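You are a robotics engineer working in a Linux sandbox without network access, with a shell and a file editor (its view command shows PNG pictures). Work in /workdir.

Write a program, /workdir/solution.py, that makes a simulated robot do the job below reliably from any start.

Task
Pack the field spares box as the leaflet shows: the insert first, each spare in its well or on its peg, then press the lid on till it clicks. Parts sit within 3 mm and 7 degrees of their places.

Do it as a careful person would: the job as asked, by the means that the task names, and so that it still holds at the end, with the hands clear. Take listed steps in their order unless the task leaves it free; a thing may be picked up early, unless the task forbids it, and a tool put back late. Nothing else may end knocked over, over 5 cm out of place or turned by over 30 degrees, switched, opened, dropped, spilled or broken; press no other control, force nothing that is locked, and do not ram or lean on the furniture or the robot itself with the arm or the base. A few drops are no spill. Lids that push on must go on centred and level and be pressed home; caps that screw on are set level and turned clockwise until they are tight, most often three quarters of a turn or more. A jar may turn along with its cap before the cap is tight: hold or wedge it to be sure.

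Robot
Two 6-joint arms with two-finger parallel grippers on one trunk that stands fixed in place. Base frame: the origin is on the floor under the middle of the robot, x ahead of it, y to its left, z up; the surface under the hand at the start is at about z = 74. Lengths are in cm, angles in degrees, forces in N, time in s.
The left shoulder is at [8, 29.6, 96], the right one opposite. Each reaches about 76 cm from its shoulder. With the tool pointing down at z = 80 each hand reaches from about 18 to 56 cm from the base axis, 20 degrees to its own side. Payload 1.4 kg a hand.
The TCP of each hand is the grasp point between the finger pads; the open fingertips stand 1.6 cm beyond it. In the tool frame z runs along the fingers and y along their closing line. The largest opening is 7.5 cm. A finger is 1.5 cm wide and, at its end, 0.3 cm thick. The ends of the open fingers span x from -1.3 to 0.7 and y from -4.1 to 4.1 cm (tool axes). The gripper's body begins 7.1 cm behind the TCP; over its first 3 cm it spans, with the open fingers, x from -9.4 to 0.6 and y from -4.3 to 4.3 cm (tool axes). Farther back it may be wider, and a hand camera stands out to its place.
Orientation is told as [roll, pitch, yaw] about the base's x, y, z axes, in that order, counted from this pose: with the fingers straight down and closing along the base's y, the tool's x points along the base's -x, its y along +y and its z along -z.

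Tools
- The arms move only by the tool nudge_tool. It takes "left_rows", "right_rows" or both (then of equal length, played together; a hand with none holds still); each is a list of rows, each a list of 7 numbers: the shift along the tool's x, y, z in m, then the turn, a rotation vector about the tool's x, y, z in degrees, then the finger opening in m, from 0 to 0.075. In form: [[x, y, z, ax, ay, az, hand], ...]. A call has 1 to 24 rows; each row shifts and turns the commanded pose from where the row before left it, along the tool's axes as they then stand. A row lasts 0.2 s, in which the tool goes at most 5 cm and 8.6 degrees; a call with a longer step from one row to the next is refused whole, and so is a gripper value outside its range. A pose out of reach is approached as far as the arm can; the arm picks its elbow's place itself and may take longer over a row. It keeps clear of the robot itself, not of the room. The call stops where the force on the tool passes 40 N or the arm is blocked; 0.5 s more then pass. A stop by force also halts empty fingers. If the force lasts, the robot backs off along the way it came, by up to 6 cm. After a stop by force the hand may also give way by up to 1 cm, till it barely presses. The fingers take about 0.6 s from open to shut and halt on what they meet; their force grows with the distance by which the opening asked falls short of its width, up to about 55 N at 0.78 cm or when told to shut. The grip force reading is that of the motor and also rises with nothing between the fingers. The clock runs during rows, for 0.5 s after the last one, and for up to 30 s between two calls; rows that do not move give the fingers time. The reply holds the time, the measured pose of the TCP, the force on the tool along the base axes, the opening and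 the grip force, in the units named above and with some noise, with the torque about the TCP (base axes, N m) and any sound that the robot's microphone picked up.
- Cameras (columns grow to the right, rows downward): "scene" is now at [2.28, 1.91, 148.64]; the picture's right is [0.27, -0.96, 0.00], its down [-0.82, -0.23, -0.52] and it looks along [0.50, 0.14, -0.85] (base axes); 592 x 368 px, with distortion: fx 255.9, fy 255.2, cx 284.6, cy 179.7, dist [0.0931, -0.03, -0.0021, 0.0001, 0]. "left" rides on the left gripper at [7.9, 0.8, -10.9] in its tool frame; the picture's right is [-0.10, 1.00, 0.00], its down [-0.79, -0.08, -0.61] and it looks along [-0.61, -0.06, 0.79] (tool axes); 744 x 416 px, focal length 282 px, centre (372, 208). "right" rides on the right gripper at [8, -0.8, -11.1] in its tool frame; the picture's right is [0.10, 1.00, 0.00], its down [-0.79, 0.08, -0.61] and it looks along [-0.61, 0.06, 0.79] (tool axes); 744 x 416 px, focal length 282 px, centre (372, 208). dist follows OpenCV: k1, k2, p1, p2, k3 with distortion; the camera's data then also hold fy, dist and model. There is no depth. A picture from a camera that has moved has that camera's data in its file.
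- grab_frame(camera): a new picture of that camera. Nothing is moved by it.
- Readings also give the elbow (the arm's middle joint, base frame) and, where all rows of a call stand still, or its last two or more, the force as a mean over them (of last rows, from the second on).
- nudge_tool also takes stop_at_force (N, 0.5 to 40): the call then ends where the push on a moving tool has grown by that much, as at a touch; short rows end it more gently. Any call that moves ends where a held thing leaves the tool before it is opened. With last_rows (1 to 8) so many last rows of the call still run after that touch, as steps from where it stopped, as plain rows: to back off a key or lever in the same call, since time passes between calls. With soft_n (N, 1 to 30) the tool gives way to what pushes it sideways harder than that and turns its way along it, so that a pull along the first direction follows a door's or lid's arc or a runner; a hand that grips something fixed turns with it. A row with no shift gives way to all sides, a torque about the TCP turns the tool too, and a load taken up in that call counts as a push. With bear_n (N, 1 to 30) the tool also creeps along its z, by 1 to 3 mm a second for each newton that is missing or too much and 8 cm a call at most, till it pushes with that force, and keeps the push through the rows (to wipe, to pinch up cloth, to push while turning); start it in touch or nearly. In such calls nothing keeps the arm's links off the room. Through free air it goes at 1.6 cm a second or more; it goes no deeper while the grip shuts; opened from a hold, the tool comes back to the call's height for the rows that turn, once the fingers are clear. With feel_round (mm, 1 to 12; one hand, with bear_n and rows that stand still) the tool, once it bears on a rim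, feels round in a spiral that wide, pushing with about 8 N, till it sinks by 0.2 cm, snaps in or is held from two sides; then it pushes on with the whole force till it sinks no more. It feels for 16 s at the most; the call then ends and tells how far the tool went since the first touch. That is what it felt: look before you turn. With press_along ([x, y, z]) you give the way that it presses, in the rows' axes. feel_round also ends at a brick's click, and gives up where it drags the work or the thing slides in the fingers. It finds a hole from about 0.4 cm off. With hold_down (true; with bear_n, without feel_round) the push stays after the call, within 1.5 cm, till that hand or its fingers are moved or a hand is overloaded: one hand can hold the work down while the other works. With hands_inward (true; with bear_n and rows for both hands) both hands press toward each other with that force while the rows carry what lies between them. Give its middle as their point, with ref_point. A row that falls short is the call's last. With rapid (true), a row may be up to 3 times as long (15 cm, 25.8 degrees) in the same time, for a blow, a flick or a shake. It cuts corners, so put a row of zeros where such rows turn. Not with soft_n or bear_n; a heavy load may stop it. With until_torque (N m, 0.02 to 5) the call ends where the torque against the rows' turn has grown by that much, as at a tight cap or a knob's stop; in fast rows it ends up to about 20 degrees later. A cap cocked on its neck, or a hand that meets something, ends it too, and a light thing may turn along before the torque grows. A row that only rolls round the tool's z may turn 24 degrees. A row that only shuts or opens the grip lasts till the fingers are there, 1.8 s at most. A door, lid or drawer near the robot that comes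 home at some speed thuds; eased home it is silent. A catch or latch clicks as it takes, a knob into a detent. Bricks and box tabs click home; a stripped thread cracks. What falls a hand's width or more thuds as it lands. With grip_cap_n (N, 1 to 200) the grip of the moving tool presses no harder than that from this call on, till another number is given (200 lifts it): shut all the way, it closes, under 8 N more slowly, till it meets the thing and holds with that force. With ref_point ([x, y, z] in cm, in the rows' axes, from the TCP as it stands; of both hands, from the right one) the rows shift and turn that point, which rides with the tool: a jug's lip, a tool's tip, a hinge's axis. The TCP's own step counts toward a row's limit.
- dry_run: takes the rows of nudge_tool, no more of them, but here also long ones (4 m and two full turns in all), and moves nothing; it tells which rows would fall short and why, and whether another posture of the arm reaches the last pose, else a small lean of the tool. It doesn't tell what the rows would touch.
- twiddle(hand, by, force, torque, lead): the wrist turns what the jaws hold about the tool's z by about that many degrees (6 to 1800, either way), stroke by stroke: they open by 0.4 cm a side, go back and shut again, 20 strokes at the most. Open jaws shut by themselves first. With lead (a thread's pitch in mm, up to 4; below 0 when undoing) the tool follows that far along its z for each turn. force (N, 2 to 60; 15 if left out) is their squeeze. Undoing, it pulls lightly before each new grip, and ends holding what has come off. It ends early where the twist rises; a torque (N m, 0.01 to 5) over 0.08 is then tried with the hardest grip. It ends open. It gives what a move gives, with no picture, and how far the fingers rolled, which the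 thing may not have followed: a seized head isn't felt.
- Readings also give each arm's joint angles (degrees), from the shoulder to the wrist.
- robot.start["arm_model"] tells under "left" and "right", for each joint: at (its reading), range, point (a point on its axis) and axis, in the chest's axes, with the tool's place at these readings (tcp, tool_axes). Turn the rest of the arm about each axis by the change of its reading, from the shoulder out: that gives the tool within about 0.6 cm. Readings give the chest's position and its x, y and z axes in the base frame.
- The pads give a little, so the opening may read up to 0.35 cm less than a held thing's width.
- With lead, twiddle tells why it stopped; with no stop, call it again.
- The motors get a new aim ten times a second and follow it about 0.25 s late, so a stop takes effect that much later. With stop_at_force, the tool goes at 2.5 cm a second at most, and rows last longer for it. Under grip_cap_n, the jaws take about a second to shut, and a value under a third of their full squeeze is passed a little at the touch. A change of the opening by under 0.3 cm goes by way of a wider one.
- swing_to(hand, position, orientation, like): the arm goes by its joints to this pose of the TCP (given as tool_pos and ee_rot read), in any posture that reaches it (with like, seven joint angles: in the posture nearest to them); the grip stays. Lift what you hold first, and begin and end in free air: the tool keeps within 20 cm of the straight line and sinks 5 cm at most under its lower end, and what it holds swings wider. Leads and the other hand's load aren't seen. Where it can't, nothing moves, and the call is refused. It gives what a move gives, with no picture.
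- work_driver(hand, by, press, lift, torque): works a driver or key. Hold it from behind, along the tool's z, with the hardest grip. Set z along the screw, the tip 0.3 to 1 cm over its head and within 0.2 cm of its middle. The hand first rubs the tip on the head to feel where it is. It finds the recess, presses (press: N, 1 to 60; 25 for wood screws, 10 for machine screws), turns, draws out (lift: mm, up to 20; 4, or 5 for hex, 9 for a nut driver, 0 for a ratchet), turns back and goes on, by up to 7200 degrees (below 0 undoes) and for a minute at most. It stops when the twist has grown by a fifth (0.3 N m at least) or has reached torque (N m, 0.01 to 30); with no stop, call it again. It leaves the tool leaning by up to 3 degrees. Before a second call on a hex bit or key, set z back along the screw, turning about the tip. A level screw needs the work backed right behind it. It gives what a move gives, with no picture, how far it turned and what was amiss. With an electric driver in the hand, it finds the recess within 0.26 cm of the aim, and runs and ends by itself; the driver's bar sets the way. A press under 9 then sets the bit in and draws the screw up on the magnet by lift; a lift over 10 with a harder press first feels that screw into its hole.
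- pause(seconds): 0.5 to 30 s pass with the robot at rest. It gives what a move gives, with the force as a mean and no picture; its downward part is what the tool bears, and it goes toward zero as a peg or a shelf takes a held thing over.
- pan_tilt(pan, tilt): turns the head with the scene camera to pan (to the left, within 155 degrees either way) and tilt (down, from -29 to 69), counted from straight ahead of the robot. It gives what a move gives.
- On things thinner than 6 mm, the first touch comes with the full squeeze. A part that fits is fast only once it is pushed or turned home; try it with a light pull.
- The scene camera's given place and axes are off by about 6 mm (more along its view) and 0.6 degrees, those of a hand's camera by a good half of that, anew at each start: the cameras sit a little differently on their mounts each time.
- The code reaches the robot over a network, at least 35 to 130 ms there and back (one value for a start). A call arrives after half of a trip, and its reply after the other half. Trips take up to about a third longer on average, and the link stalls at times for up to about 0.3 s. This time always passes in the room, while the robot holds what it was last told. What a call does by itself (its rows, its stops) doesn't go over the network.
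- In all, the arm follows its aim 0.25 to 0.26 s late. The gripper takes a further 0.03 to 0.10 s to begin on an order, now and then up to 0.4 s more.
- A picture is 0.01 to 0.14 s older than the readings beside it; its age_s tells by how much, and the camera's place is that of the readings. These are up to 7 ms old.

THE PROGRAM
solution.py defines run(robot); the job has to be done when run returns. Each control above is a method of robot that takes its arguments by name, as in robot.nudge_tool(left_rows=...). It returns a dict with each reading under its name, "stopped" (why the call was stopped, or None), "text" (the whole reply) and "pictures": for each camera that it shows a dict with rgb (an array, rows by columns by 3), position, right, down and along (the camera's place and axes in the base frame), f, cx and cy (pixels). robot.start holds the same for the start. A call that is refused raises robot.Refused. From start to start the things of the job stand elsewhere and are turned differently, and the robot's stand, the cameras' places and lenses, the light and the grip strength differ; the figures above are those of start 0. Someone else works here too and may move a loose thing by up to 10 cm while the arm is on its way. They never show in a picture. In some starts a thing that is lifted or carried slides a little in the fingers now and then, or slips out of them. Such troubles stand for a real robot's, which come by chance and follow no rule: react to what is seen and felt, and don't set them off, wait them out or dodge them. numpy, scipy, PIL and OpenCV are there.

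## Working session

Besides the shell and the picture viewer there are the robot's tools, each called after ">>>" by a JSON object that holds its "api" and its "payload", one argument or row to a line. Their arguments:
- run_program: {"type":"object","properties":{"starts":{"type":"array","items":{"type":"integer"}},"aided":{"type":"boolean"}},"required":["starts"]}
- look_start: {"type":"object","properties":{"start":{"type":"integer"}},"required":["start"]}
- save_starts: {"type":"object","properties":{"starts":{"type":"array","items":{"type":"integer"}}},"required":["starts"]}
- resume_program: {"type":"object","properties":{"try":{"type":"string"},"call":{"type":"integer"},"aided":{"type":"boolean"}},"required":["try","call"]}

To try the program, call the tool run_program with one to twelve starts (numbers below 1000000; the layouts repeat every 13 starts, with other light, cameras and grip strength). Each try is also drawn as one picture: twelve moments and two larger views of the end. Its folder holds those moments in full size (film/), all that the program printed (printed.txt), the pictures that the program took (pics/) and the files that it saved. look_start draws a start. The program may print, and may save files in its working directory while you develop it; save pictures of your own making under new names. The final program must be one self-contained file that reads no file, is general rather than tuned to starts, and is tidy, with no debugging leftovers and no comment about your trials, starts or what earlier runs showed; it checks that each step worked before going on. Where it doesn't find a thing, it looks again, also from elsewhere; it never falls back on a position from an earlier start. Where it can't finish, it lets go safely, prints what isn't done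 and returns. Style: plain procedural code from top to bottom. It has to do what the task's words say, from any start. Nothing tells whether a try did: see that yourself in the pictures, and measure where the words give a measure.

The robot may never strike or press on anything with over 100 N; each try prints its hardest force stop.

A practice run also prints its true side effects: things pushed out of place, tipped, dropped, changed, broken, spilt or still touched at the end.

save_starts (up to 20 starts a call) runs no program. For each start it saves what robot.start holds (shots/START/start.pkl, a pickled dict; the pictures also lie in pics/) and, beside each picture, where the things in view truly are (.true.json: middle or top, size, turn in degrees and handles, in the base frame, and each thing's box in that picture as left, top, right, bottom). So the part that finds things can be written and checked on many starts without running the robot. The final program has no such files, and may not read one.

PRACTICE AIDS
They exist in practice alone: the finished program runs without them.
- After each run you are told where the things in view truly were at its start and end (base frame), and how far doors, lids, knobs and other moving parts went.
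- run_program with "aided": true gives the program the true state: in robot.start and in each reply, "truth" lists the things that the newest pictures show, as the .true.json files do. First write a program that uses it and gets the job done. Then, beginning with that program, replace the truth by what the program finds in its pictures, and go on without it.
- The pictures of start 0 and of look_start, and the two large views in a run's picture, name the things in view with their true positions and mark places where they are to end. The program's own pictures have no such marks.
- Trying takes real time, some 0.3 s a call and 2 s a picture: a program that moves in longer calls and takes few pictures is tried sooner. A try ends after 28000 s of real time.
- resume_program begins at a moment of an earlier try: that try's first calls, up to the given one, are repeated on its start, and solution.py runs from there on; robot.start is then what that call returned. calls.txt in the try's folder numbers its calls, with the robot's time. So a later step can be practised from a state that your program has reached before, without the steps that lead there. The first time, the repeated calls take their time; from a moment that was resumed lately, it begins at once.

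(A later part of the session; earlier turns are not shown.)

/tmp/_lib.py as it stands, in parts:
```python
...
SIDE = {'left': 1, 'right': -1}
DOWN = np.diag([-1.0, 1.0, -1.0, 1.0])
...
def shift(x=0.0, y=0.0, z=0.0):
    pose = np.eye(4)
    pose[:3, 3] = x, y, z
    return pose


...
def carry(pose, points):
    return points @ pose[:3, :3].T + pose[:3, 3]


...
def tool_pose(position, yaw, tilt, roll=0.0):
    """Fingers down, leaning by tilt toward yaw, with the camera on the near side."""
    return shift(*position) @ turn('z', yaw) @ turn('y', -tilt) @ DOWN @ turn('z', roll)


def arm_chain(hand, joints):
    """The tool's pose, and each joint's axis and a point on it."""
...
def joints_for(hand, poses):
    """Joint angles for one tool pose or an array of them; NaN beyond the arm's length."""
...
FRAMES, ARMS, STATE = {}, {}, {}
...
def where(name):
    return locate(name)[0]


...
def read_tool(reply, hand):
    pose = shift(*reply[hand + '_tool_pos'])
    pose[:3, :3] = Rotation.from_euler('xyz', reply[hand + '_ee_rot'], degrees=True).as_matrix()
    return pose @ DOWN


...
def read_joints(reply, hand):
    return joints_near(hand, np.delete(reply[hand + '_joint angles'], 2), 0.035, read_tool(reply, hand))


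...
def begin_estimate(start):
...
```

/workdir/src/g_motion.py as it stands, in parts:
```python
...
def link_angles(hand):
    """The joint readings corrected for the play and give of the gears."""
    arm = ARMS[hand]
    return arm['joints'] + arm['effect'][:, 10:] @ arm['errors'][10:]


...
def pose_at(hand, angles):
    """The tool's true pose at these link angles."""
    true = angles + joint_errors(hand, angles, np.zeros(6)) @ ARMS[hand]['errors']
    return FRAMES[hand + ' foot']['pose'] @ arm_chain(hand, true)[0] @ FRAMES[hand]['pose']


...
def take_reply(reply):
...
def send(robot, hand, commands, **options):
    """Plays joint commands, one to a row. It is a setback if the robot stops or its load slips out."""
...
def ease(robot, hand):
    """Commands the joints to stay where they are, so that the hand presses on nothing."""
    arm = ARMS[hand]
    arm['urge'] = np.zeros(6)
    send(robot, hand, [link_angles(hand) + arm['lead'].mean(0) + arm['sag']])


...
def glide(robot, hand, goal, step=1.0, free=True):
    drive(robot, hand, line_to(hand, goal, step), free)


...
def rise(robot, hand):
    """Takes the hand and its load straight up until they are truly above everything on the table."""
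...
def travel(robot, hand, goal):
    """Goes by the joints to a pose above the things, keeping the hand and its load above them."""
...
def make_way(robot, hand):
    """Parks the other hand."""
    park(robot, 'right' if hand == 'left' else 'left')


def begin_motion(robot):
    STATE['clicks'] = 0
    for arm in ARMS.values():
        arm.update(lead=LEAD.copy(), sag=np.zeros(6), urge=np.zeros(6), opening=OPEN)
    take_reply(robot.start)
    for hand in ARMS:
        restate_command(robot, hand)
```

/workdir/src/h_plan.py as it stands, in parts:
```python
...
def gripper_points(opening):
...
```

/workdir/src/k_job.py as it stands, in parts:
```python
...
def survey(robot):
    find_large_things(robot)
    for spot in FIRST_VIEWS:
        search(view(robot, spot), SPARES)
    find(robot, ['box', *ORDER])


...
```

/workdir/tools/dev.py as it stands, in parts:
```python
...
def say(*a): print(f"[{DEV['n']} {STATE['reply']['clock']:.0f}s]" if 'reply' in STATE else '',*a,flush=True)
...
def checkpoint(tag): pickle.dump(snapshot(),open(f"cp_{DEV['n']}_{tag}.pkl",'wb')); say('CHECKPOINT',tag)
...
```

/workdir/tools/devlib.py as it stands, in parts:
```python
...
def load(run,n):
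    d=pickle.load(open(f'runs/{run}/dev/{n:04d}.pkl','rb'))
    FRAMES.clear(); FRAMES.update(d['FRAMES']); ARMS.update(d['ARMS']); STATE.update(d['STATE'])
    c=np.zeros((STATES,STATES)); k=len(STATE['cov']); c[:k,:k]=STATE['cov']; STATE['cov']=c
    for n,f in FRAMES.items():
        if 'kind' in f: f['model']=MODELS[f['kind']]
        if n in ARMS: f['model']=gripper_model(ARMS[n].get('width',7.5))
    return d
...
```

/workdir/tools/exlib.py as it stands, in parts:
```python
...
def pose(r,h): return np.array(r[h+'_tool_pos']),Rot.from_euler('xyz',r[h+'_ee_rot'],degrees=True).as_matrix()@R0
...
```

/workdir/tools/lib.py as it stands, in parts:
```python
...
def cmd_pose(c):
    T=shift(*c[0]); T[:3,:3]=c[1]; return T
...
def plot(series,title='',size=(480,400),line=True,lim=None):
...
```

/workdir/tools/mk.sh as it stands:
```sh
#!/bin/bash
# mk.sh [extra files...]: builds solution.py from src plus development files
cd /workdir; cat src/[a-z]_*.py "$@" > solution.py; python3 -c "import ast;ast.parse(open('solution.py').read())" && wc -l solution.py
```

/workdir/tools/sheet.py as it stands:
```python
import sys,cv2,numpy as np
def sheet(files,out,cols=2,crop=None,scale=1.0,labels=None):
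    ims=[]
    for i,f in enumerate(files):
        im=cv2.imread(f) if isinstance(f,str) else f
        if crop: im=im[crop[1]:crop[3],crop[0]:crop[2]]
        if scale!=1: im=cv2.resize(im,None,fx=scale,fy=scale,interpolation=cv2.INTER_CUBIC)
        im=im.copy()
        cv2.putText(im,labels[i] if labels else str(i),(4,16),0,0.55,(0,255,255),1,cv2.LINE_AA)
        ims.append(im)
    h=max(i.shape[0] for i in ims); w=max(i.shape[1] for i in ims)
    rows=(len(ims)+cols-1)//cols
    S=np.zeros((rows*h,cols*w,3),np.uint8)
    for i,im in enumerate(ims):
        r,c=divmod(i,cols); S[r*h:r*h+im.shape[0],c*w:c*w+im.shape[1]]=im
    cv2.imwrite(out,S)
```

```bash
cd /workdir && cut -c1-260 runs/016_start0/printed.txt | head -90
```

```text
[6 10s] look scene 
[6 10s] FOUND insert 1.23 true [50.7, 45.7] z74.4 yaw-88.0 tilt0 | est [50.84 46.26 74.4 ] yaw-88.7 tilt0.0
[6 10s] FOUND lid 1.24 true [64.5, 46.0] z74.4 yaw-88.0 tilt0 | est [64.13 46.08 74.4 ] yaw91.3 tilt0.0
[6 10s] FOUND box 1.15 true [53.0, 17.5] z74.0 yaw85.0 tilt0 | est [52.44 17.87 74.  ] yaw84.8 tilt0.0
[6 10s] FOUND picking tray 1.00 est [53.22 -6.75 74.  ] yaw-89.9 tilt0.0
[9 30s] look right rig:80/7 ins:89/2
[9 30s] FOUND sprocket 1.38 true [40.5, -9.6] z74.0 yaw123.0 tilt0 | est [39.55 -9.09 73.99] yaw-0.3 tilt0.0
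[9 30s] FOUND primer 1.32 true [42.4, -17.7] z74.0 yaw64.0 tilt0 | est [ 41.5  -17.05  74.  ] yaw-3.8 tilt0.0
[9 30s] FOUND nut 1 1.30 true [42.6, -22.0] z74.0 yaw-168.0 tilt0 | est [ 41.54 -21.29  74.01] yaw11.8 tilt0.0
[9 30s] FOUND nut 2 1.30 true [39.8, 10.8] z74.0 yaw114.0 tilt0 | est [39.01 11.27 74.  ] yaw53.3 tilt0.0
[9 30s] FOUND filter 1 1.26 true [51.6, -12.8] z74.4 yaw-25.0 tilt0 | est [ 50.61 -12.26  74.4 ] yaw4.6 tilt0.0
[9 30s] FOUND oil 1.17 true [57.6, -5.8] z74.4 yaw-89.0 tilt0 | est [56.49 -5.39 74.4 ] yaw0.4 tilt0.0
[9 30s] FOUND filter 2 1.05 true [38.3, 19.8] z74.0 yaw-47.0 tilt0 | est [37.7  20.35 73.99] yaw2.6 tilt0.0
[9 30s] FOUND pot 1.03 true [69.7, -3.6] z74.0 yaw-95.0 tilt0 | est [67.14 -3.86 74.  ] yaw0.3 tilt0.0
[11 42s] look right rig:80/2 box:89/5 lid:89/8 pot:89/13 oil:89/5 fil:89/4
[11 42s] FOUND reel 1.35 true [67.6, 21.1] z74.0 yaw146.0 tilt0 | est [66.93 21.29 74.01] yaw5.3 tilt0.0
[14 53s] look left lef:80/8 box:79/3 lid:79/2 ins:99/2 ree:89/1 oil:69/2 fil:69/2
[16 58s] look left lef:80/2 box:69/7 lid:89/3 ins:89/0 pot:89/4 fil:69/1 pri:79/10 spr:99/1 nut:69/0 nut:69/4
[16 58s] CHECKPOINT surveyed
[16 58s] ===== lid left 30 90 cost 2.8 open 7.5 [64.1  46.38 74.38] -> box [52.62 17.91 79.16]
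[18 62s] look left lef:90/2 lid:89/7 ree:98/1
[20 65s] look left lef:80/2 lid:99/3 ree?!:83/2
[22 67s] look left lef:80/2 lid:89/1 ins:89/10 ree:84/4
[32 76s] grasp [-8.82  1.81 -3.44  0.03 -1.03  0.26] true [64.5, 46.1] z74.4 yaw-88.0 tilt0 | est [64.18 46.33 74.41] yaw91.5 tilt0.1
[33 77s] gripped 5.92 5.75 54.8
[36 81s] look left lid:89/1 ree?!:88/27
[36 81s] lifted [-0.31  7.78 -9.11  1.38 -0.01  0.3 ] sag [ 0.    0.1  -0.5   0.88  0.01  0.  ] true [63.1, 45.7] z81.4 yaw-88.0 tilt2 | est [63.92 46.26 82.78] yaw91.4 tilt0.7
[36 81s] CHECKPOINT held
[38 86s] look left box:94/16 lid:79/1 pot:89/6 oil:69/21
[45 92s] look left box:87/7 lid:89/0 pot:99/3 oil:69/3
[75 117s] inched miss 1.00 [ 0.67 -1.15  2.84 -0.    0.2  -0.18] lag [-0.73 -0.59 -0.24  0.03  0.25  0.35] 
[76 117s] look left box:80/8 lid:69/2 pot:88/2 oil:79/0
[76 117s] lined miss 1.58 [ 2.34 -1.25  3.24  0.03  0.    0.03] lag [-0.69 -0.61 -0.23  0.05  0.29  0.28] 
[101 137s] inched miss 0.29 [ 1.03 -0.05  2.87 -0.1   0.16  0.08] lag [ 0.42 -0.58 -0.27  0.04  0.37  0.26] 
[102 137s] look left box:80/6 lid:69/1 pot:88/2 oil:79/0
[102 137s] lined miss 0.56 [1.02 0.22 3.36 0.02 0.2  0.04] lag [ 0.52 -0.61 -0.26  0.04  0.41  0.24] 
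[102 137s] CHECKPOINT hover
[113 146s] dipped miss 1.50 [-0.99 -1.15 -2.98  0.26  0.75 -0.18] lag [ 0.23  2.89 -0.29  0.23  0.29  0.25] F [-3.3, 1.5, 5.0] 
[114 147s] press  [-0.77 -1.88  3.34  0.19  0.71 -0.2 ] lag [-0.06  1.09  0.93  1.64 -0.31 -0.08] F [0.7, 0.6, 3.8] 
[115 149s] press  [-0.84 -2.16  2.98  0.13  0.72 -0.22] lag [-0.08  2.39  1.81  3.68 -0.51 -0.04] F [-0.4, 0.8, 4.8] 
[116 150s] press  [-0.91 -2.63  2.72 -0.01  0.75 -0.33] lag [-0.07  3.7   2.69  5.73 -0.58  0.06] F [1.5, -0.4, 9.7] 
[117 151s] press  [-1.19 -1.74  2.04 -0.07  0.85 -0.21] lag [ 0.05  4.99  3.52  7.73 -0.77  0.09] F [1.8, 0.4, 15.1] 
[118 152s] press  [-2.42 -3.12  1.32 -0.05  1.01 -0.33] lag [-0.15  6.29  4.35  9.65 -1.04  0.07] F [1.0, -0.5, 18.3] 
[119 153s] press  [-3.79 -1.82 -1.4  -0.05  1.3  -0.25] lag [-0.01  7.45  4.94 11.83 -1.2   0.14] F [1.8, 1.1, 19.8] 
[120 153s] TEXT stopped in row 3 (left hand): the arm was blocked; the commanded pose is now the measured one ['stops so far: 1', 'stopped in row 3 (left hand): the arm was blocked; the commanded pose is now the measured one']
Traceback (most recent call last):
  File "solution.py", line 1825, in run
    try: DEV['truth']=robot.start.get('truth'); main(Spy(robot))
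                                                ~~~~^^^^^^^^^^^^
  File "solution.py", line 1830, in main
    plan=plan_next(name,[]); note('plan',name,plan); pick_up(robot,name,plan); checkpoint('held'); put_in(robot,name,plan); checkpoint('done')
                                                                                                   ~~~~~~^^^^^^^^^^^^^^^^^
  File "solution.py", line 1604, in put_in
    if height_left(name, plan) < depth - 0.2 and (press_home if name == 'lid' else push_down)(robot, name, plan, depth):
                                                 ~~~~~~~~~~~~~~~~~~~~~~~~~~~~~~~~~~~~~~~~~~~~^^^^^^^^^^^^^^^^^^^^^^^^^^
  File "solution.py", line 1583, in press_home
    send(robot, hand, [start + arm['lead'].mean(0) + (force + step) * give for step in (-2, 0, 0)])
    ~~~~^^^^^^^^^^^^^^^^^^^^^^^^^^^^^^^^^^^^^^^^^^^^^^^^^^^^^^^^^^^^^^^^^^^^^^^^^^^^^^^^^^^^^^^^^^^
  File "solution.py", line 1004, in send
    raise Setback(reply['stopped'] or 'a pose was out of reach')
<run_path>.Setback: stopped in row 3 (left hand): the arm was blocked; the commanded pose is now the measured one
```

View /workdir/runs/016_start0/film.png

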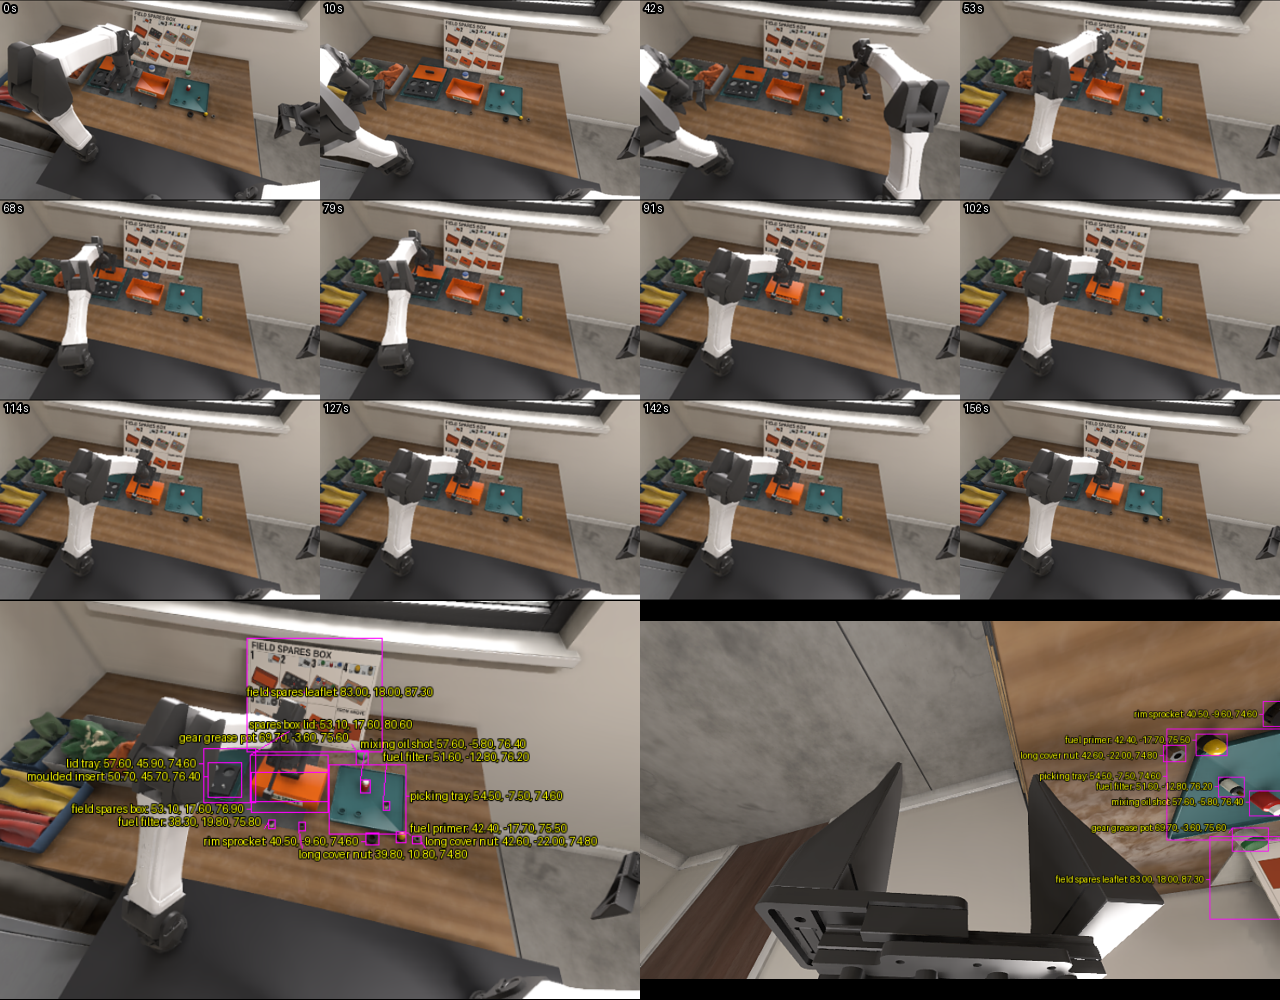

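```bash
cd /workdir && cat > tools/calls.py <<'E'
exec(open('/workdir/tools/lib.py').read())
L=pickle.load(open(f'runs/{sys.argv[1]}/calls.pkl','rb')); a,b=int(sys.argv[2]),int(sys.argv[3]); last=None
for n,k,kw,r,cmd in L:
    if not a-1<=n<=b: continue
    if 'left_tool_pos' not in r:
        print(n,k,[(t['name'][-8:],t['centre'],t['foot_top_z'],t['tilt']) for t in r.get('truth',[]) if len(sys.argv)>5 and sys.argv[5] in t['name']]); continue
    h=sys.argv[4]; q=read_joints(r,h)
    if last is not None: print(n,k[:5],f"{r['clock']:.1f}",'dq',q-last,'lag',cmd[h]-q,*(['F',r[h+'_wrist_force']] if len(sys.argv)>5 else []))
    else: print('q',q)
    last=q
E
python tools/calls.py 016_start0 19 33 left; python tools/calls.py 016_start0 46 102 left;  python tools/calls.py 016_start0 113 121 left lid
```

```text
18 grab_frame []
q [-16.79  66.99  44.31  37.33  83.43 -13.6 ]
20 grab_frame []
21 nudge 66.9 dq [ 0.01  2.75  0.2  -2.44 -1.03  0.01] lag [ 0.35  0.89  1.93 -2.63 -0.78  0.06]
22 grab_frame []
23 nudge 68.2 dq [-0.04 -0.23 -0.51 -0.5  -0.   -0.01] lag [ 0.13  1.46 -0.92  0.11 -0.44 -0.38]
24 nudge 69.0 dq [-0.31  0.17 -0.72  0.31 -0.02  0.01] lag [-0.36  0.07  2.23 -0.2  -0.42 -0.39]
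25 nudge 69.8 dq [-0.04  0.06  0.75  0.03  0.   -0.03] lag [-0.47  0.02  1.52 -0.23 -0.42 -0.36]
26 nudge 70.6 dq [-0.02 -0.15  0.16 -0.02 -0.   -0.01] lag [-0.57 -1.06  1.66 -0.21 -0.42 -0.35]
27 nudge 71.4 dq [-0.05  0.2   0.38  0.07 -0.07 -0.08] lag [-0.64 -0.69  1.59 -0.28 -0.36 -0.27]
28 nudge 72.3 dq [-0.05 -0.27  0.42 -0.2  -0.01  0.03] lag [-0.71 -0.96 -0.32 -0.07 -0.35 -0.3 ]
29 nudge 73.2 dq [-0.3  -0.02 -1.3   0.03 -0.02 -0.03] lag [-0.5  -0.47  0.11 -0.1  -0.33 -0.27]
30 nudge 74.0 dq [ 0.41  0.08 -0.12  0.08  0.08  0.09] lag [ 0.48 -0.56  1.71 -0.18 -0.41 -0.36]
31 nudge 74.8 dq [ 0.19  0.13  1.1   0.09  0.01 -0.07] lag [ 0.5  -0.69  0.93 -0.28 -0.42 -0.29]
32 nudge 75.7 dq [ 0.14 -0.32 -1.09 -0.28 -0.    0.01] lag [ 0.48 -0.85 -0.03  0.   -0.41 -0.3 ]
33 nudge 77.4 dq [ 0.05  0.   -0.29  0.   -0.07  0.  ] lag [ 0.44 -0.85  0.26 -0.   -0.35 -0.31]
45 grab_frame []
q [16.07 33.78 96.32 18.12 95.51  9.44]
47 nudge 94.2 dq [ 0.06  0.7  -1.02 -0.23  0.09  0.28] lag [ 0.28  1.27 -1.63 -1.95  0.22  0.74]
48 nudge 95.0 dq [ 0.1   0.12 -0.49 -0.18 -0.01 -0.08] lag [ 0.33  0.18 -1.4  -2.17  0.23  0.29]
49 nudge 95.8 dq [ 0.01 -0.03 -0.04 -0.93 -0.02  0.04] lag [ 0.09  0.21  0.5  -1.65  0.25  0.25]
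50 nudge 96.6 dq [-0.35  0.04  0.13  0.02 -0.04 -0.07] lag [-0.32  0.17  0.82  0.08  0.29  0.32]
51 nudge 97.3 dq [ 0.01 -0.    0.09  0.81  0.06  0.07] lag [-0.46  0.17  0.65  1.23  0.23  0.25]
52 nudge 98.1 dq [-0.03 -0.01  0.01  0.2  -0.02 -0.06] lag [-0.53  0.18 -0.22 -1.3   0.25  0.31]
53 nudge 99.0 dq [-0.04  0.   -0.01 -0.03  0.03 -0.01] lag [-0.59  0.18 -0.22 -1.68  0.22  0.32]
54 nudge 99.7 dq [-0.02  0.01 -0.02 -0.28 -0.01  0.02] lag [-0.64  0.17 -0.2  -1.81  0.23  0.31]
55 nudge 100.5 dq [-0.1   0.01 -0.03 -0.14  0.01 -0.01] lag [-0.61  0.15 -0.17 -1.97  0.21  0.31]
56 nudge 101.3 dq [ 0.01 -0.05  0.04 -0.34 -0.02 -0.01] lag [-0.09  0.2  -0.21 -1.88  0.23  0.33]
57 nudge 102.1 dq [ 0.38  0.04 -0.05  0.02 -0.01  0.08] lag [ 0.32  0.16 -0.16  0.09  0.25  0.25]
58 nudge 102.9 dq [ 0.02 -0.01  0.05 -0.04 -0.    0.01] lag [0.38 0.17 0.31 0.13 0.25 0.24]
59 nudge 103.7 dq [ 0.02  0.01  0.01 -0.   -0.    0.01] lag [0.44 0.16 0.47 0.13 0.25 0.23]
60 nudge 104.5 dq [ 0.06 -0.01  0.02  0.01  0.   -0.02] lag [0.46 0.17 0.59 0.12 0.25 0.24]
61 nudge 105.4 dq [-0.02  0.03  0.37 -0.02 -0.01 -0.08] lag [0.12 0.14 0.32 0.15 0.26 0.33]
62 nudge 106.2 dq [-0.33  0.01 -0.58  0.03 -0.01  0.  ] lag [-0.27  0.13 -1.11  0.12  0.26  0.32]
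63 nudge 107.1 dq [-0.02 -0.02 -0.19 -0.02  0.04  0.02] lag [-0.35  0.15  0.7   0.13  0.23  0.3 ]
64 nudge 107.9 dq [-0.01  0.05 -0.02  0.03  0.    0.06] lag [-0.41  0.1   1.02  0.11  0.22  0.25]
65 nudge 108.7 dq [-0.03 -0.07  0.    0.09 -0.01 -0.07] lag [-0.48 -1.37  1.28  0.02  0.23  0.31]
66 nudge 109.5 dq [-0.04 -0.01  0.78 -0.1   0.01 -0.02] lag [-0.5  -0.54  0.68  0.12  0.22  0.33]
67 nudge 110.3 dq [ 0.06 -0.01 -0.38  0.01  0.    0.04] lag [-0.14 -0.54 -1.33  0.11  0.22  0.29]
68 nudge 111.1 dq [ 0.31  0.01 -0.33  0.06 -0.01  0.04] lag [ 0.29 -0.54 -0.57  0.05  0.22  0.25]
69 nudge 111.8 dq [0.04 0.02 0.   0.02 0.01 0.01] lag [ 0.34 -0.57  0.59  0.03  0.21  0.23]
70 nudge 112.6 dq [ 0.01  0.01  0.01 -0.   -0.    0.01] lag [ 0.41 -0.57  0.8   0.04  0.21  0.23]
71 nudge 113.4 dq [ 0.11  0.02  0.02 -0.01 -0.    0.01] lag [ 0.37 -0.59  1.01  0.04  0.22  0.22]
72 nudge 114.2 dq [-0.03 -0.04  0.11  0.02 -0.03 -0.  ] lag [ 0.13 -0.56  1.13  0.02  0.24  0.23]
73 nudge 115.0 dq [-0.35  0.01  0.18 -0.01  0.02 -0.07] lag [-0.33 -0.57  1.11  0.03  0.22  0.29]
74 nudge 115.8 dq [-0.02  0.    0.01  0.    0.01  0.05] lag [-0.39 -0.57 -0.24  0.03  0.21  0.25]
75 nudge 116.6 dq [-0.02 -0.01 -0.01  0.   -0.01 -0.07] lag [-0.47 -0.56 -0.23  0.03  0.22  0.31]
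76 grab_frame []
77 nudge 117.9 dq [-0.1  -0.03 -0.01 -0.01 -0.01  0.  ] lag [-0.43 -1.46  0.56  0.04  0.23  0.31]
78 nudge 118.7 dq [ 0.07 -0.05  0.12  0.01  0.02  0.08] lag [-0.16 -1.65  0.63  0.03  0.22  0.23]
79 nudge 119.5 dq [ 0.29  0.01  0.01  0.03 -0.01 -0.  ] lag [ 0.32 -1.88  0.77  0.    0.22  0.23]
80 nudge 120.3 dq [ 0.01 -0.01  0.    0.01 -0.    0.  ] lag [ 0.4  -2.08  0.88 -0.01  0.22  0.22]
81 nudge 121.1 dq [ 0.02 -0.01 -0.03  0.07 -0.    0.01] lag [ 0.48 -2.29  1.03 -0.08  0.22  0.21]
82 nudge 121.9 dq [ 0.17 -0.03  0.16 -0.02 -0.01 -0.01] lag [ 0.4  -2.45  0.93 -0.05  0.23  0.22]
83 nudge 122.7 dq [-0.38  0.05  0.12 -0.09 -0.03 -0.08] lag [-0.33 -0.54 -0.34  0.04  0.26  0.3 ]
84 nudge 123.5 dq [-0.02  0.01 -0.05  0.01  0.05  0.04] lag [-0.44 -0.55 -1.49  0.02  0.21  0.26]
85 nudge 124.3 dq [-0.09 -0.02 -0.04 -0.01 -0.05 -0.05] lag [-0.44 -0.53 -1.63  0.03  0.25  0.31]
86 nudge 125.1 dq [-0.01  0.02 -0.32 -0.01  0.04  0.02] lag [-0.52 -0.55 -1.45  0.04  0.22  0.29]
87 nudge 125.9 dq [-0.11  0.01  0.02  0.    0.01  0.05] lag [-0.46 -0.56  0.49  0.04  0.21  0.24]
88 nudge 126.7 dq [ 0.4   0.03 -0.02 -0.   -0.02  0.03] lag [ 0.32 -0.59  0.68  0.04  0.23  0.2 ]
89 nudge 127.5 dq [-0.01 -0.03  0.16  0.04  0.01 -0.04] lag [ 0.42 -1.38  0.72  0.    0.22  0.24]
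90 nudge 128.2 dq [ 0.16 -0.01  0.01  0.01 -0.    0.02] lag [ 0.38 -1.57  0.78 -0.01  0.22  0.21]
91 nudge 129.0 dq [-0.05 -0.04 -0.01 -0.02 -0.09 -0.03] lag [ 0.16 -1.74 -0.21  0.01  0.31  0.24]
92 nudge 129.8 dq [-0.3   0.03  0.05 -0.02  0.09  0.01] lag [-0.34 -0.56 -0.25  0.04  0.22  0.23]
93 nudge 130.6 dq [-0.02 -0.    0.    0.    0.   -0.01] lag [-0.38 -0.56 -0.26  0.03  0.22  0.24]
94 nudge 131.4 dq [-0.04  0.01  0.01 -0.   -0.02 -0.01] lag [-0.44 -0.56 -0.27  0.04  0.24  0.25]
95 nudge 132.2 dq [-0.14  0.    0.02  0.    0.02  0.02] lag [-0.39 -0.57 -0.29  0.03  0.22  0.23]
96 nudge 133.1 dq [ 0.33  0.01 -0.03 -0.01 -0.    0.01] lag [ 0.39 -0.58 -0.26  0.05  0.22  0.22]
97 nudge 133.9 dq [ 0.01  0.02 -0.05  0.02 -0.08 -0.  ] lag [ 0.5  -0.6  -0.21  0.02  0.3   0.22]
98 nudge 134.7 dq [ 0.04 -0.    0.    0.    0.06  0.02] lag [ 0.54 -0.6  -0.21  0.02  0.24  0.2 ]
99 nudge 135.5 dq [ 0.03 -0.02  0.01  0.01 -0.02 -0.03] lag [ 0.64 -0.58 -0.22  0.01  0.26  0.23]
100 nudge 136.3 dq [ 0.13 -0.01 -0.01  0.01  0.04  0.01] lag [ 0.6  -0.57 -0.21 -0.    0.22  0.22]
101 nudge 137.1 dq [-0.12 -0.02  0.05 -0.04 -0.1  -0.01] lag [ 0.23 -0.55 -0.26  0.04  0.32  0.23]
102 grab_frame []
q [16.17 35.46 95.2  16.92 95.51  9.68]
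113 nudge 146.2 dq [ 0.04  0.03 -0.   -0.02  0.06  0.02] lag [ 0.13  2.75 -0.28  0.22  0.26  0.22] F [-3.3, 1.5, 5.0]
114 nudge 147.4 dq [-0.06 -0.08 -0.06  0.12 -0.08  0.01] lag [-0.03  1.04  0.9   1.56 -0.27 -0.07] F [0.7, 0.6, 3.8]
115 nudge 148.6 dq [ 0.01  0.1   0.04  0.05 -0.08  0.02] lag [-0.04  2.27  1.75  3.5  -0.45 -0.03] F [-0.4, 0.8, 4.8]
116 nudge 149.8 dq [-0.01  0.08  0.05  0.04 -0.19 -0.03] lag [-0.04  3.52  2.6   5.45 -0.51  0.06] F [1.5, -0.4, 9.7]
117 nudge 150.9 dq [-0.07  0.1   0.09  0.09 -0.09  0.03] lag [ 0.03  4.74  3.4   7.35 -0.68  0.08] F [1.8, 0.4, 15.1]
118 nudge 152.1 dq [ 0.11  0.1   0.09  0.17 -0.02  0.08] lag [-0.08  5.98  4.21  9.18 -0.91  0.06] F [1.0, -0.5, 18.3]
119 nudge 153.3 dq [-0.08  0.23  0.33 -0.08 -0.11 -0.01] lag [-0.01  7.08  4.78 11.25 -1.05  0.12] F [1.8, 1.1, 19.8]
120 nudge 155.0 dq [-0.07 -0.51 -0.52 -0.42  0.32 -0.08] lag [ 0.06  8.92  6.19 13.67 -1.62  0.26] F [-1.6, 0.6, 4.9]
121 swing 155.8 dq [-0.02 -0.1  -0.04 -0.    0.11 -0.01] lag [ 0.03 -0.03 -0.53  0.58 -0.17 -0.07] F [-2.2, 0.1, 0.7]
```

```bash
cd /workdir && export OMP_NUM_THREADS=1 && ls runs/011_start4 runs/010_start3 | head -30; cat > /tmp/t2.py <<'E'
exec(open('/workdir/tools/lib.py').read())
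rows=[]
for f in sorted(glob.glob('runs/*/calls.pkl')):
    L=pickle.load(open(f,'rb')); last={}
    for n,k,kw,r,cmd in L:
        if 'left_tool_pos' not in r: continue
        for h in SIDE:
            q=read_joints(r,h)
            if h in last and k=='nudge_tool' and h+'_rows' in kw and not r['stopped'] and r[h+'_grip_width']>7.3 and r[h+'_tool_pos'][2]>77: rows.append((*q,*(q-last[h]),*(cmd[h]-q)))
            last[h]=q
for f in sorted(glob.glob('runs/010*/log.pkl')):
    L=pickle.load(open(f,'rb')); last={}
    for tag,d in L:
        if 'cmd' not in d: continue
        for h in SIDE:
            q=joints_for(h,read_tool(d,h)); c=joints_for(h,cmd_pose(d['cmd'][h]))
            if h in last and np.isfinite(c).all(): rows.append((*q,*(q-last[h]),*(c-q)))
            last[h]=q
R=np.array(rows); print(R.shape); ims=[]
for j in (1,2,3):
    a=R[R[:,6+j]>1.5]; b=R[R[:,6+j]<-1.5]
    ims.append(plot([(a[:,2],a[:,12+j]),(b[:,2],b[:,12+j])],f'J{j+1} lag vs J3',line=False,lim=((15,-4),(150,4))))
cv2.imwrite('/tmp/p.png',np.hstack(ims))
E
python /tmp/t2.py
```

```text
runs/010_start3:
calls.txt
film
film.png
log.pkl
pics
printed.txt
solution.py

runs/011_start4:
calls.pkl
calls.txt
cp_102_hover.pkl
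cp_110_done.pkl
cp_121_held.pkl
cp_151_hover.pkl
cp_159_done.pkl
cp_174_held.pkl
cp_189_hover.pkl
cp_197_done.pkl
cp_19_boot.pkl
cp_211_held.pkl
cp_254_hover.pkl
cp_262_done.pkl
cp_276_held.pkl
cp_293_hover.pkl
cp_301_done.pkl
cp_316_held.pkl
cp_345_hover.pkl
cp_35_held.pkl
(937, 18)
```

View /tmp/p.png

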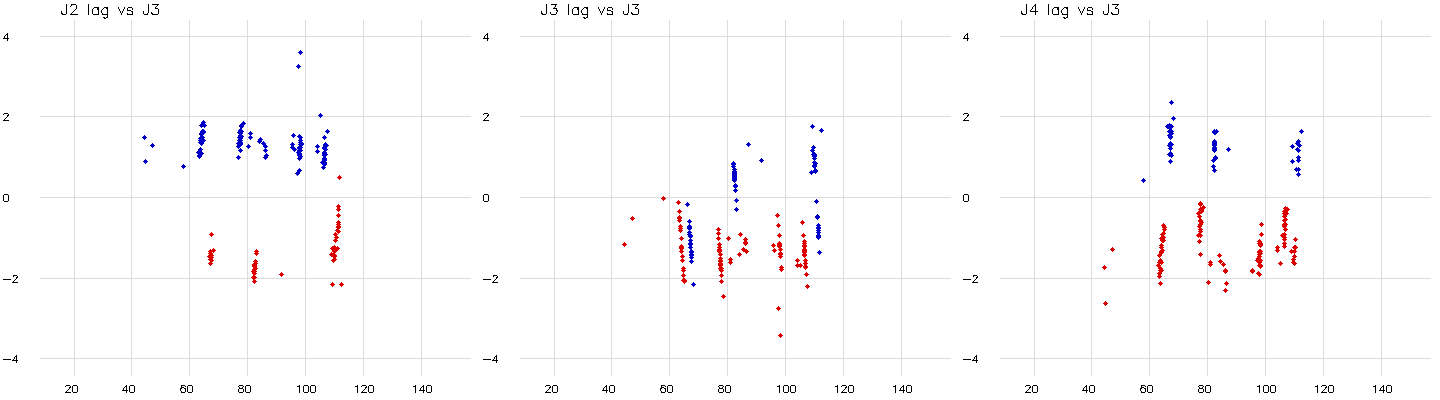

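```bash
cd /workdir && cat > ex12.py <<'E'
def swing(robot,hand,command):
    arm=ARMS[hand]; arm['command']=command; pose=arm_chain(hand,command)[0]
    take_reply(robot.swing_to(hand=hand, position=pose[:3, 3].tolist(), like=list(STATE['reply'][hand + '_joint angles']),orientation=Rotation.from_matrix((pose @ DOWN)[:3, :3]).as_euler('xyz', True).tolist()))
def main(robot):
    begin_estimate(robot.start); begin_motion(robot); survey(robot); checkpoint('surveyed'); hand='right'; make_way(robot,hand); arm=ARMS[hand]
    for tilt,roll in ((58,0),(66,0),(74,0),(62,25),(62,-25)):
        p=tool_pose((52,-34,86),-5,tilt,roll)
        travel(robot,hand,p); low=carry(where(hand),FRAMES[hand+' camera']['pose'][:3,3])[2]
        glide(robot,hand,shift(z=74+4-low)@where(hand))
        for k in range(40):
            c=arm['command'].copy(); c[1]+=.3; send(robot,hand,[c]); lag=c[1]-link_angles(hand)[1]
            if lag>3.6: break
        T=where(hand); cam=carry(T,FRAMES[hand+' camera']['pose'][:3,3]); sp=gripper_points(7.5)
        say('CONTACT',tilt,roll,'down in tool',-T[2,:3],'tcp h',T[2,3]-74,'cam h',cam[2]-74,'others',(carry(T,sp[:,:3])[:,2]-sp[:,3]).min()-74,'lag',arm['command']-link_angles(hand),STATE['reply'][hand+'_wrist_force'],'mount',FRAMES[hand+' camera']['pose'][:3,3])
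        ease(robot,hand)
    for j3 in (50,36,26):
        q=np.array([3,66+(50-j3)*.45,j3,0,90,0.]); q[3]=180-48-q[1]-q[2]
        say('pose',pose_at(hand,q)[:3,3]); travel(robot,hand,pose_at(hand,q)); ease(robot,hand)
        for mode in ('nudge','swing'):
            say('RAMP',j3,mode); out=[]
            for s in [.3]*11+[-.3]*19+[.3]*8:
                c=arm['command'].copy(); c[2]+=s
                send(robot,hand,[c]) if mode=='nudge' else swing(robot,hand,c)
    rise(robot,hand)
E
tools/mk.sh tools/dev.py ex12.py
```

```text
1850 solution.py
```

>>> {"api": "run_program", "payload": {
  "starts": [0,4],
  "aided": true
}}

```text
start 0: the program ran to its end; ended at 403 s after 400 calls; force stops 0; side effects: none; picture: runs/017_start0/film.png
truly, at the start (base frame, cm): field spares box middle [53.0, 17.5, 76.9], turned 85.0 degrees; moulded insert middle [50.7, 45.7, 76.4], turned -88.0 degrees; starter cord reel middle [67.6, 21.1, 75.5], turned 146.0 degrees; fuel filter middle [38.3, 19.8, 75.8], turned -47.0 degrees; fuel filter middle [51.6, -12.8, 76.2], turned -25.0 degrees; mixing oil shot middle [57.6, -5.8, 76.4], turned -89.0 degrees; gear grease pot middle [69.7, -3.6, 75.6], turned -95.0 degrees; fuel primer middle [42.4, -17.7, 75.5], turned 64.0 degrees; rim sprocket middle [40.5, -9.6, 74.6], turned 123.0 degrees; long cover nut middle [39.8, 10.8, 74.8], turned 114.0 degrees; long cover nut middle [42.6, -22.0, 74.8], turned -168.0 degrees; spares box lid middle [64.5, 46.0, 75.7], turned -88.0 degrees; lid tray middle [57.6, 45.9, 74.6], turned -88.0 degrees; picking tray middle [54.5, -7.5, 74.6], turned -90.0 degrees
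truly, at the end (base frame, cm): field spares box middle [53.0, 17.5, 76.9], turned 85.0 degrees; moulded insert middle [50.7, 45.7, 76.4], turned -88.0 degrees; starter cord reel middle [67.6, 21.1, 75.5], turned 146.0 degrees; fuel filter middle [38.3, 19.8, 75.8], turned -47.0 degrees; fuel filter middle [51.6, -12.8, 76.2], turned -25.0 degrees; mixing oil shot middle [57.6, -5.8, 76.4], turned -89.0 degrees; gear grease pot middle [69.7, -3.6, 75.6], turned -95.0 degrees; fuel primer middle [42.4, -17.7, 75.5], turned 64.0 degrees; rim sprocket middle [40.5, -9.6, 74.6], turned 123.0 degrees; long cover nut middle [39.8, 10.8, 74.8], turned 114.0 degrees; long cover nut middle [42.6, -22.0, 74.8], turned -168.0 degrees; spares box lid middle [64.5, 46.0, 75.7], turned -88.0 degrees; picking tray middle [54.5, -7.5, 74.6], turned -90.0 degrees; orange t-shirt middle [53.1, 67.4, 77.6], its own corners (two of the hem, then the upper outer ends) [[45.3, 72.0, 74.6], [62.2, 72.7, 74.7], [58.3, 68.7, 74.6], [50.5, 66.8, 74.5]], the middle of its top edge [61.9, 64.0, 75.7], 18% lying open; lid tray middle [57.6, 45.9, 74.6], turned -88.0 degrees; field spares leaflet middle [83.0, 18.0, 87.3], turned -90.0 degrees
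imer 1.30 true [42.4, -17.7] z74.0 yaw64.0 tilt0 | est [ 41.37 -17.13  74.  ] yaw2.5 tilt0.0
[9 30s] FOUND nut 1 1.28 true [42.6, -22.0] z74.0 yaw-168.0 tilt0 | est [ 41.41 -21.37  74.01] yaw12.5 tilt0.0
[9 30s] FOUND nut 2 1.27 true [39.8, 10.8] z74.0 yaw114.0 tilt0 | est [38.85 11.18 74.  ] yaw-5.8 tilt0.0
[9 30s] FOUND filter 1 1.25 true [51.6, -12.8] z74.4 yaw-25.0 tilt0 | est [ 50.46 -12.36  74.4 ] yaw-8.5 tilt0.0
[9 30s] FOUND oil 1.19 true [57.6, -5.8] z74.4 yaw-89.0 tilt0 | est [56.32 -5.51 74.4 ] yaw5.4 tilt0.0
[9 30s] FOUND filter 2 1.04 true [38.3, 19.8] z74.0 yaw-47.0 tilt0 | est [37.54 20.26 73.99] yaw3.8 tilt0.0
[11 43s] look right rig:80/2 box:89/4 lid:89/7 oil:89/15 fil:89/2
[11 43s] FOUND reel 1.34 true [67.6, 21.1] z74.0 yaw146.0 tilt0 | est [66.76 20.72 74.  ] yaw-8.8 tilt0.0
[11 43s] FOUND pot 1.32 true [69.7, -3.6] z74.0 yaw-95.0 tilt0 | est [68.71 -3.84 73.99] yaw2.9 tilt0.0
[14 55s] look left lef:80/8 box:79/0 lid:79/1 ins:99/3 ree:89/2 oil:79/2 fil:59/1
[16 59s] look left lef:90/2 box:68/6 lid:89/3 ins:89/1 pot:79/3 fil:69/0 pri:89/14 spr:89/1 nut:79/1 nut:69/4
[16 59s] CHECKPOINT surveyed
[44 93s] CONTACT 58 0 down in tool [ 0.82 -0.    0.57] tcp h 1.5586488641125982 cam h 1.426187337959945 others 0.0791067858844059 lag [-0.07  3.66 -0.86  1.15 -0.57 -0.13] [-7.8, 0.7, 10.8] mount [  7.51  -1.11 -10.48]
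[72 119s] CONTACT 66 0 down in tool [0.88 0.   0.48] tcp h 3.352054656089578 cam h 1.7719301471004343 others 1.9765740209468419 lag [-0.11  3.67 -0.91 -0.92 -0.32 -0.07] [-4.9, -0.1, 15.4] mount [  7.51  -1.11 -10.48]
[98 143s] CONTACT 74 0 down in tool [ 0.93 -0.    0.37] tcp h 5.223743212874112 cam h 2.1106340069776763 others 3.9754915099609036 lag [-0.11  3.69 -0.77 -1.   -0.25 -0.11] [-5.5, 0.4, 17.6] mount [  7.51  -1.11 -10.48]
[129 172s] CONTACT 62 25 down in tool [ 0.79 -0.37  0.48] tcp h 2.913031477171643 cam h 1.5631921549674246 others 0.11437659901041286 lag [-0.33  3.67 -0.58  2.35 -0.67 -0.76] [-8.3, 0.5, 14.3] mount [  7.51  -1.11 -10.48]
[157 199s] CONTACT 62 -25 down in tool [0.81 0.36 0.46] tcp h 2.8104582666064744 cam h 1.9697292804057867 others 0.08901547819283451 lag [-0.2   3.63 -0.35  2.01 -0.34 -0.6 ] [-9.9, 0.9, 13.1] mount [  7.51  -1.11 -10.48]
[158 200s] pose [ 70.2  -26.51  81.4 ]
[162 209s] RAMP 50 nudge
[200 239s] RAMP 50 swing
[238 269s] pose [ 71.77 -26.43  81.99]
[244 276s] RAMP 36 nudge
[282 306s] RAMP 36 swing
[320 336s] pose [ 72.42 -26.39  82.4 ]
[323 340s] RAMP 26 nudge
[361 371s] RAMP 26 swing

start 4: the program ran to its end; ended at 443 s after 420 calls; force stops 0; side effects: none; picture: runs/017_start4/film.png
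truly, at the start (base frame, cm): field spares box middle [41.2, 28.8, 76.9], turned -161.0 degrees; moulded insert middle [50.7, 55.2, 76.4], turned -91.0 degrees; starter cord reel middle [66.1, 30.6, 75.5], turned 57.0 degrees; fuel filter middle [46.3, 14.8, 75.8], turned -87.0 degrees; fuel filter middle [69.6, -10.5, 75.8], turned 174.0 degrees; mixing oil shot middle [39.0, 11.2, 76.0], turned -148.0 degrees; gear grease pot middle [60.3, 18.4, 75.6], turned 160.0 degrees; fuel primer middle [71.0, 2.1, 75.5], turned 83.0 degrees; rim sprocket middle [54.0, -12.8, 74.6], turned -5.0 degrees; long cover nut middle [33.9, 4.0, 74.8], turned 94.0 degrees; long cover nut middle [40.0, 2.0, 74.8], turned 40.0 degrees; spares box lid middle [64.6, 55.0, 75.7], turned -91.0 degrees
truly, at the end (base frame, cm): field spares box middle [41.2, 28.8, 76.9], turned -161.0 degrees; moulded insert middle [50.7, 55.2, 76.4], turned -91.0 degrees; starter cord reel middle [66.1, 30.6, 75.5], turned 57.0 degrees; fuel filter middle [46.3, 14.8, 75.8], turned -87.0 degrees; fuel filter middle [69.6, -10.5, 75.8], turned 174.0 degrees; mixing oil shot middle [39.0, 11.2, 76.0], turned -148.0 degrees; gear grease pot middle [60.3, 18.4, 75.6], turned 160.0 degrees; fuel primer middle [71.0, 2.1, 75.5], turned 83.0 degrees; rim sprocket middle [54.0, -12.8, 74.6], turned -5.0 degrees; long cover nut middle [33.9, 4.0, 74.8], turned 94.0 degrees; long cover nut middle [40.0, 2.0, 74.8], turned 40.0 degrees; spares box lid middle [64.6, 55.0, 75.7], turned -91.0 degrees; picking tray middle [54.5, 2.5, 74.6], turned -90.0 degrees; lid tray middle [57.7, 55.1, 74.6], turned -91.0 degrees
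9s] FOUND nut 2 1.19 true [40.0, 2.0] z74.0 yaw40.0 tilt0 | est [39.08  1.97 74.  ] yaw43.1 tilt0.0
[9 29s] FOUND sprocket 1.17 true [54.0, -12.8] z74.0 yaw-5.0 tilt0 | est [ 53.   -12.78  74.01] yaw-1.3 tilt0.0
[9 29s] FOUND oil 1.12 true [39.0, 11.2] z74.0 yaw-148.0 tilt0 | est [38.17 11.24 73.99] yaw-8.8 tilt0.0
[11 40s] look right rig:90/3 lid:97/1 spr:99/2
[11 40s] FOUND pot 1.34 true [60.3, 18.4] z74.0 yaw160.0 tilt0 | est [59.06 18.45 74.  ] yaw-1.0 tilt0.0
[11 40s] FOUND reel 1.34 true [66.1, 30.6] z74.0 yaw57.0 tilt0 | est [64.79 30.57 73.99] yaw-3.5 tilt0.0
[11 40s] FOUND filter 1 1.09 true [46.3, 14.8] z74.0 yaw-87.0 tilt0 | est [45.06 14.93 73.99] yaw1.2 tilt0.0
[11 40s] FOUND filter 2 1.02 true [69.6, -10.5] z74.0 yaw174.0 tilt0 | est [ 68.44 -10.34  73.99] yaw2.7 tilt0.0
[14 55s] look left lef:80/4 ree:96/2 pot:89/2 fil:89/2 spr:89/1
[14 55s] FOUND primer 1.32 true [71.0, 2.1] z74.0 yaw83.0 tilt0 | est [70.15  2.26 74.  ] yaw-3.8 tilt0.0
[16 59s] look left lef:80/2 box:78/3 lid:77/7 ins:99/2 ree:87/9 pot:68/9 oil:79/0 fil:79/7 fil:67/2 pri:88/2 nut:99/2 nut:99/2
[16 59s] CHECKPOINT surveyed
[46 96s] CONTACT 58 0 down in tool [ 0.82 -0.01  0.57] tcp h 1.5429799980164631 cam h 1.2284914267007565 others 0.030896568007165115 lag [ 0.16  3.66 -0.52  1.95  0.67 -0.25] [-8.8, 0.2, 17.7] mount [  8.39  -0.72 -11.47]
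[78 127s] CONTACT 66 0 down in tool [ 0.87 -0.    0.49] tcp h 3.1779579242552245 cam h 1.4310353835443408 others 1.793950897115181 lag [ 0.07  3.78 -0.73 -0.47  0.    0.01] [-5.7, -0.5, 19.7] mount [  8.39  -0.72 -11.47]
[110 158s] CONTACT 74 0 down in tool [ 0.93 -0.    0.36] tcp h 5.336040109976622 cam h 1.6639215240462306 others 4.096223992301816 lag [-0.06  3.87 -0.88 -0.34 -0.15  0.05] [-7.9, 0.4, 19.1] mount [  8.39  -0.72 -11.47]
[143 191s] CONTACT 62 25 down in tool [ 0.77 -0.37  0.52] tcp h 2.2111875318383625 cam h 1.4073017070908236 others -0.6363141190311836 lag [-0.05  3.79 -0.64 -0.65  0.46 -0.58] [-4.1, -1.5, 15.0] mount [  8.39  -0.72 -11.47]
[178 225s] CONTACT 62 -25 down in tool [0.82 0.36 0.45] tcp h 2.8467076651171794 cam h 1.4253001208851828 others 0.1402539354245107 lag [-0.51  3.82 -0.39  4.52  0.01 -0.53] [-11.2, -0.9, 13.9] mount [  8.39  -0.72 -11.47]
[179 226s] pose [ 70.82 -27.07  80.98]
[183 236s] RAMP 50 nudge
[221 268s] RAMP 50 swing
[259 300s] pose [ 72.39 -27.    81.59]
[263 305s] RAMP 36 nudge
[301 339s] RAMP 36 swing
[339 371s] pose [ 73.05 -26.97  82.  ]
[342 375s] RAMP 26 nudge
[380 408s] RAMP 26 swing
```

```bash
cd /workdir && export OMP_NUM_THREADS=1 && cat > /tmp/t3.py <<'E'
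exec(open('/workdir/tools/lib.py').read())
rows=[]
for run,starts in (('017_start0',(162,244,323)),('017_start4',(183,263,342))):
    L=pickle.load(open(f'runs/{run}/calls.pkl','rb')); D={n:(read_joints(r,'right'),cmd['right']) for n,k,kw,r,cmd in L if 'left_tool_pos' in r}
    ims=[]
    for s in starts:
        A=np.array([np.r_[D[n]] for n in range(s,s+77)]); t=np.arange(77)
        ims.append(plot([(t,A[:,8]-A[0,8]),(t,A[:,2]-A[0,8]),(t,A[:,1]-A[0,7]),(t,A[:,3]-A[0,9])],f'{run} J3={A[0,2]:.0f} cmd,J3,J2,J4',size=(560,400),lim=((0,-5),(77,5))))
    rows.append(np.hstack(ims))
cv2.imwrite('/tmp/p.png',np.vstack(rows))
E
python /tmp/t3.py
```

```text
(no output)
```

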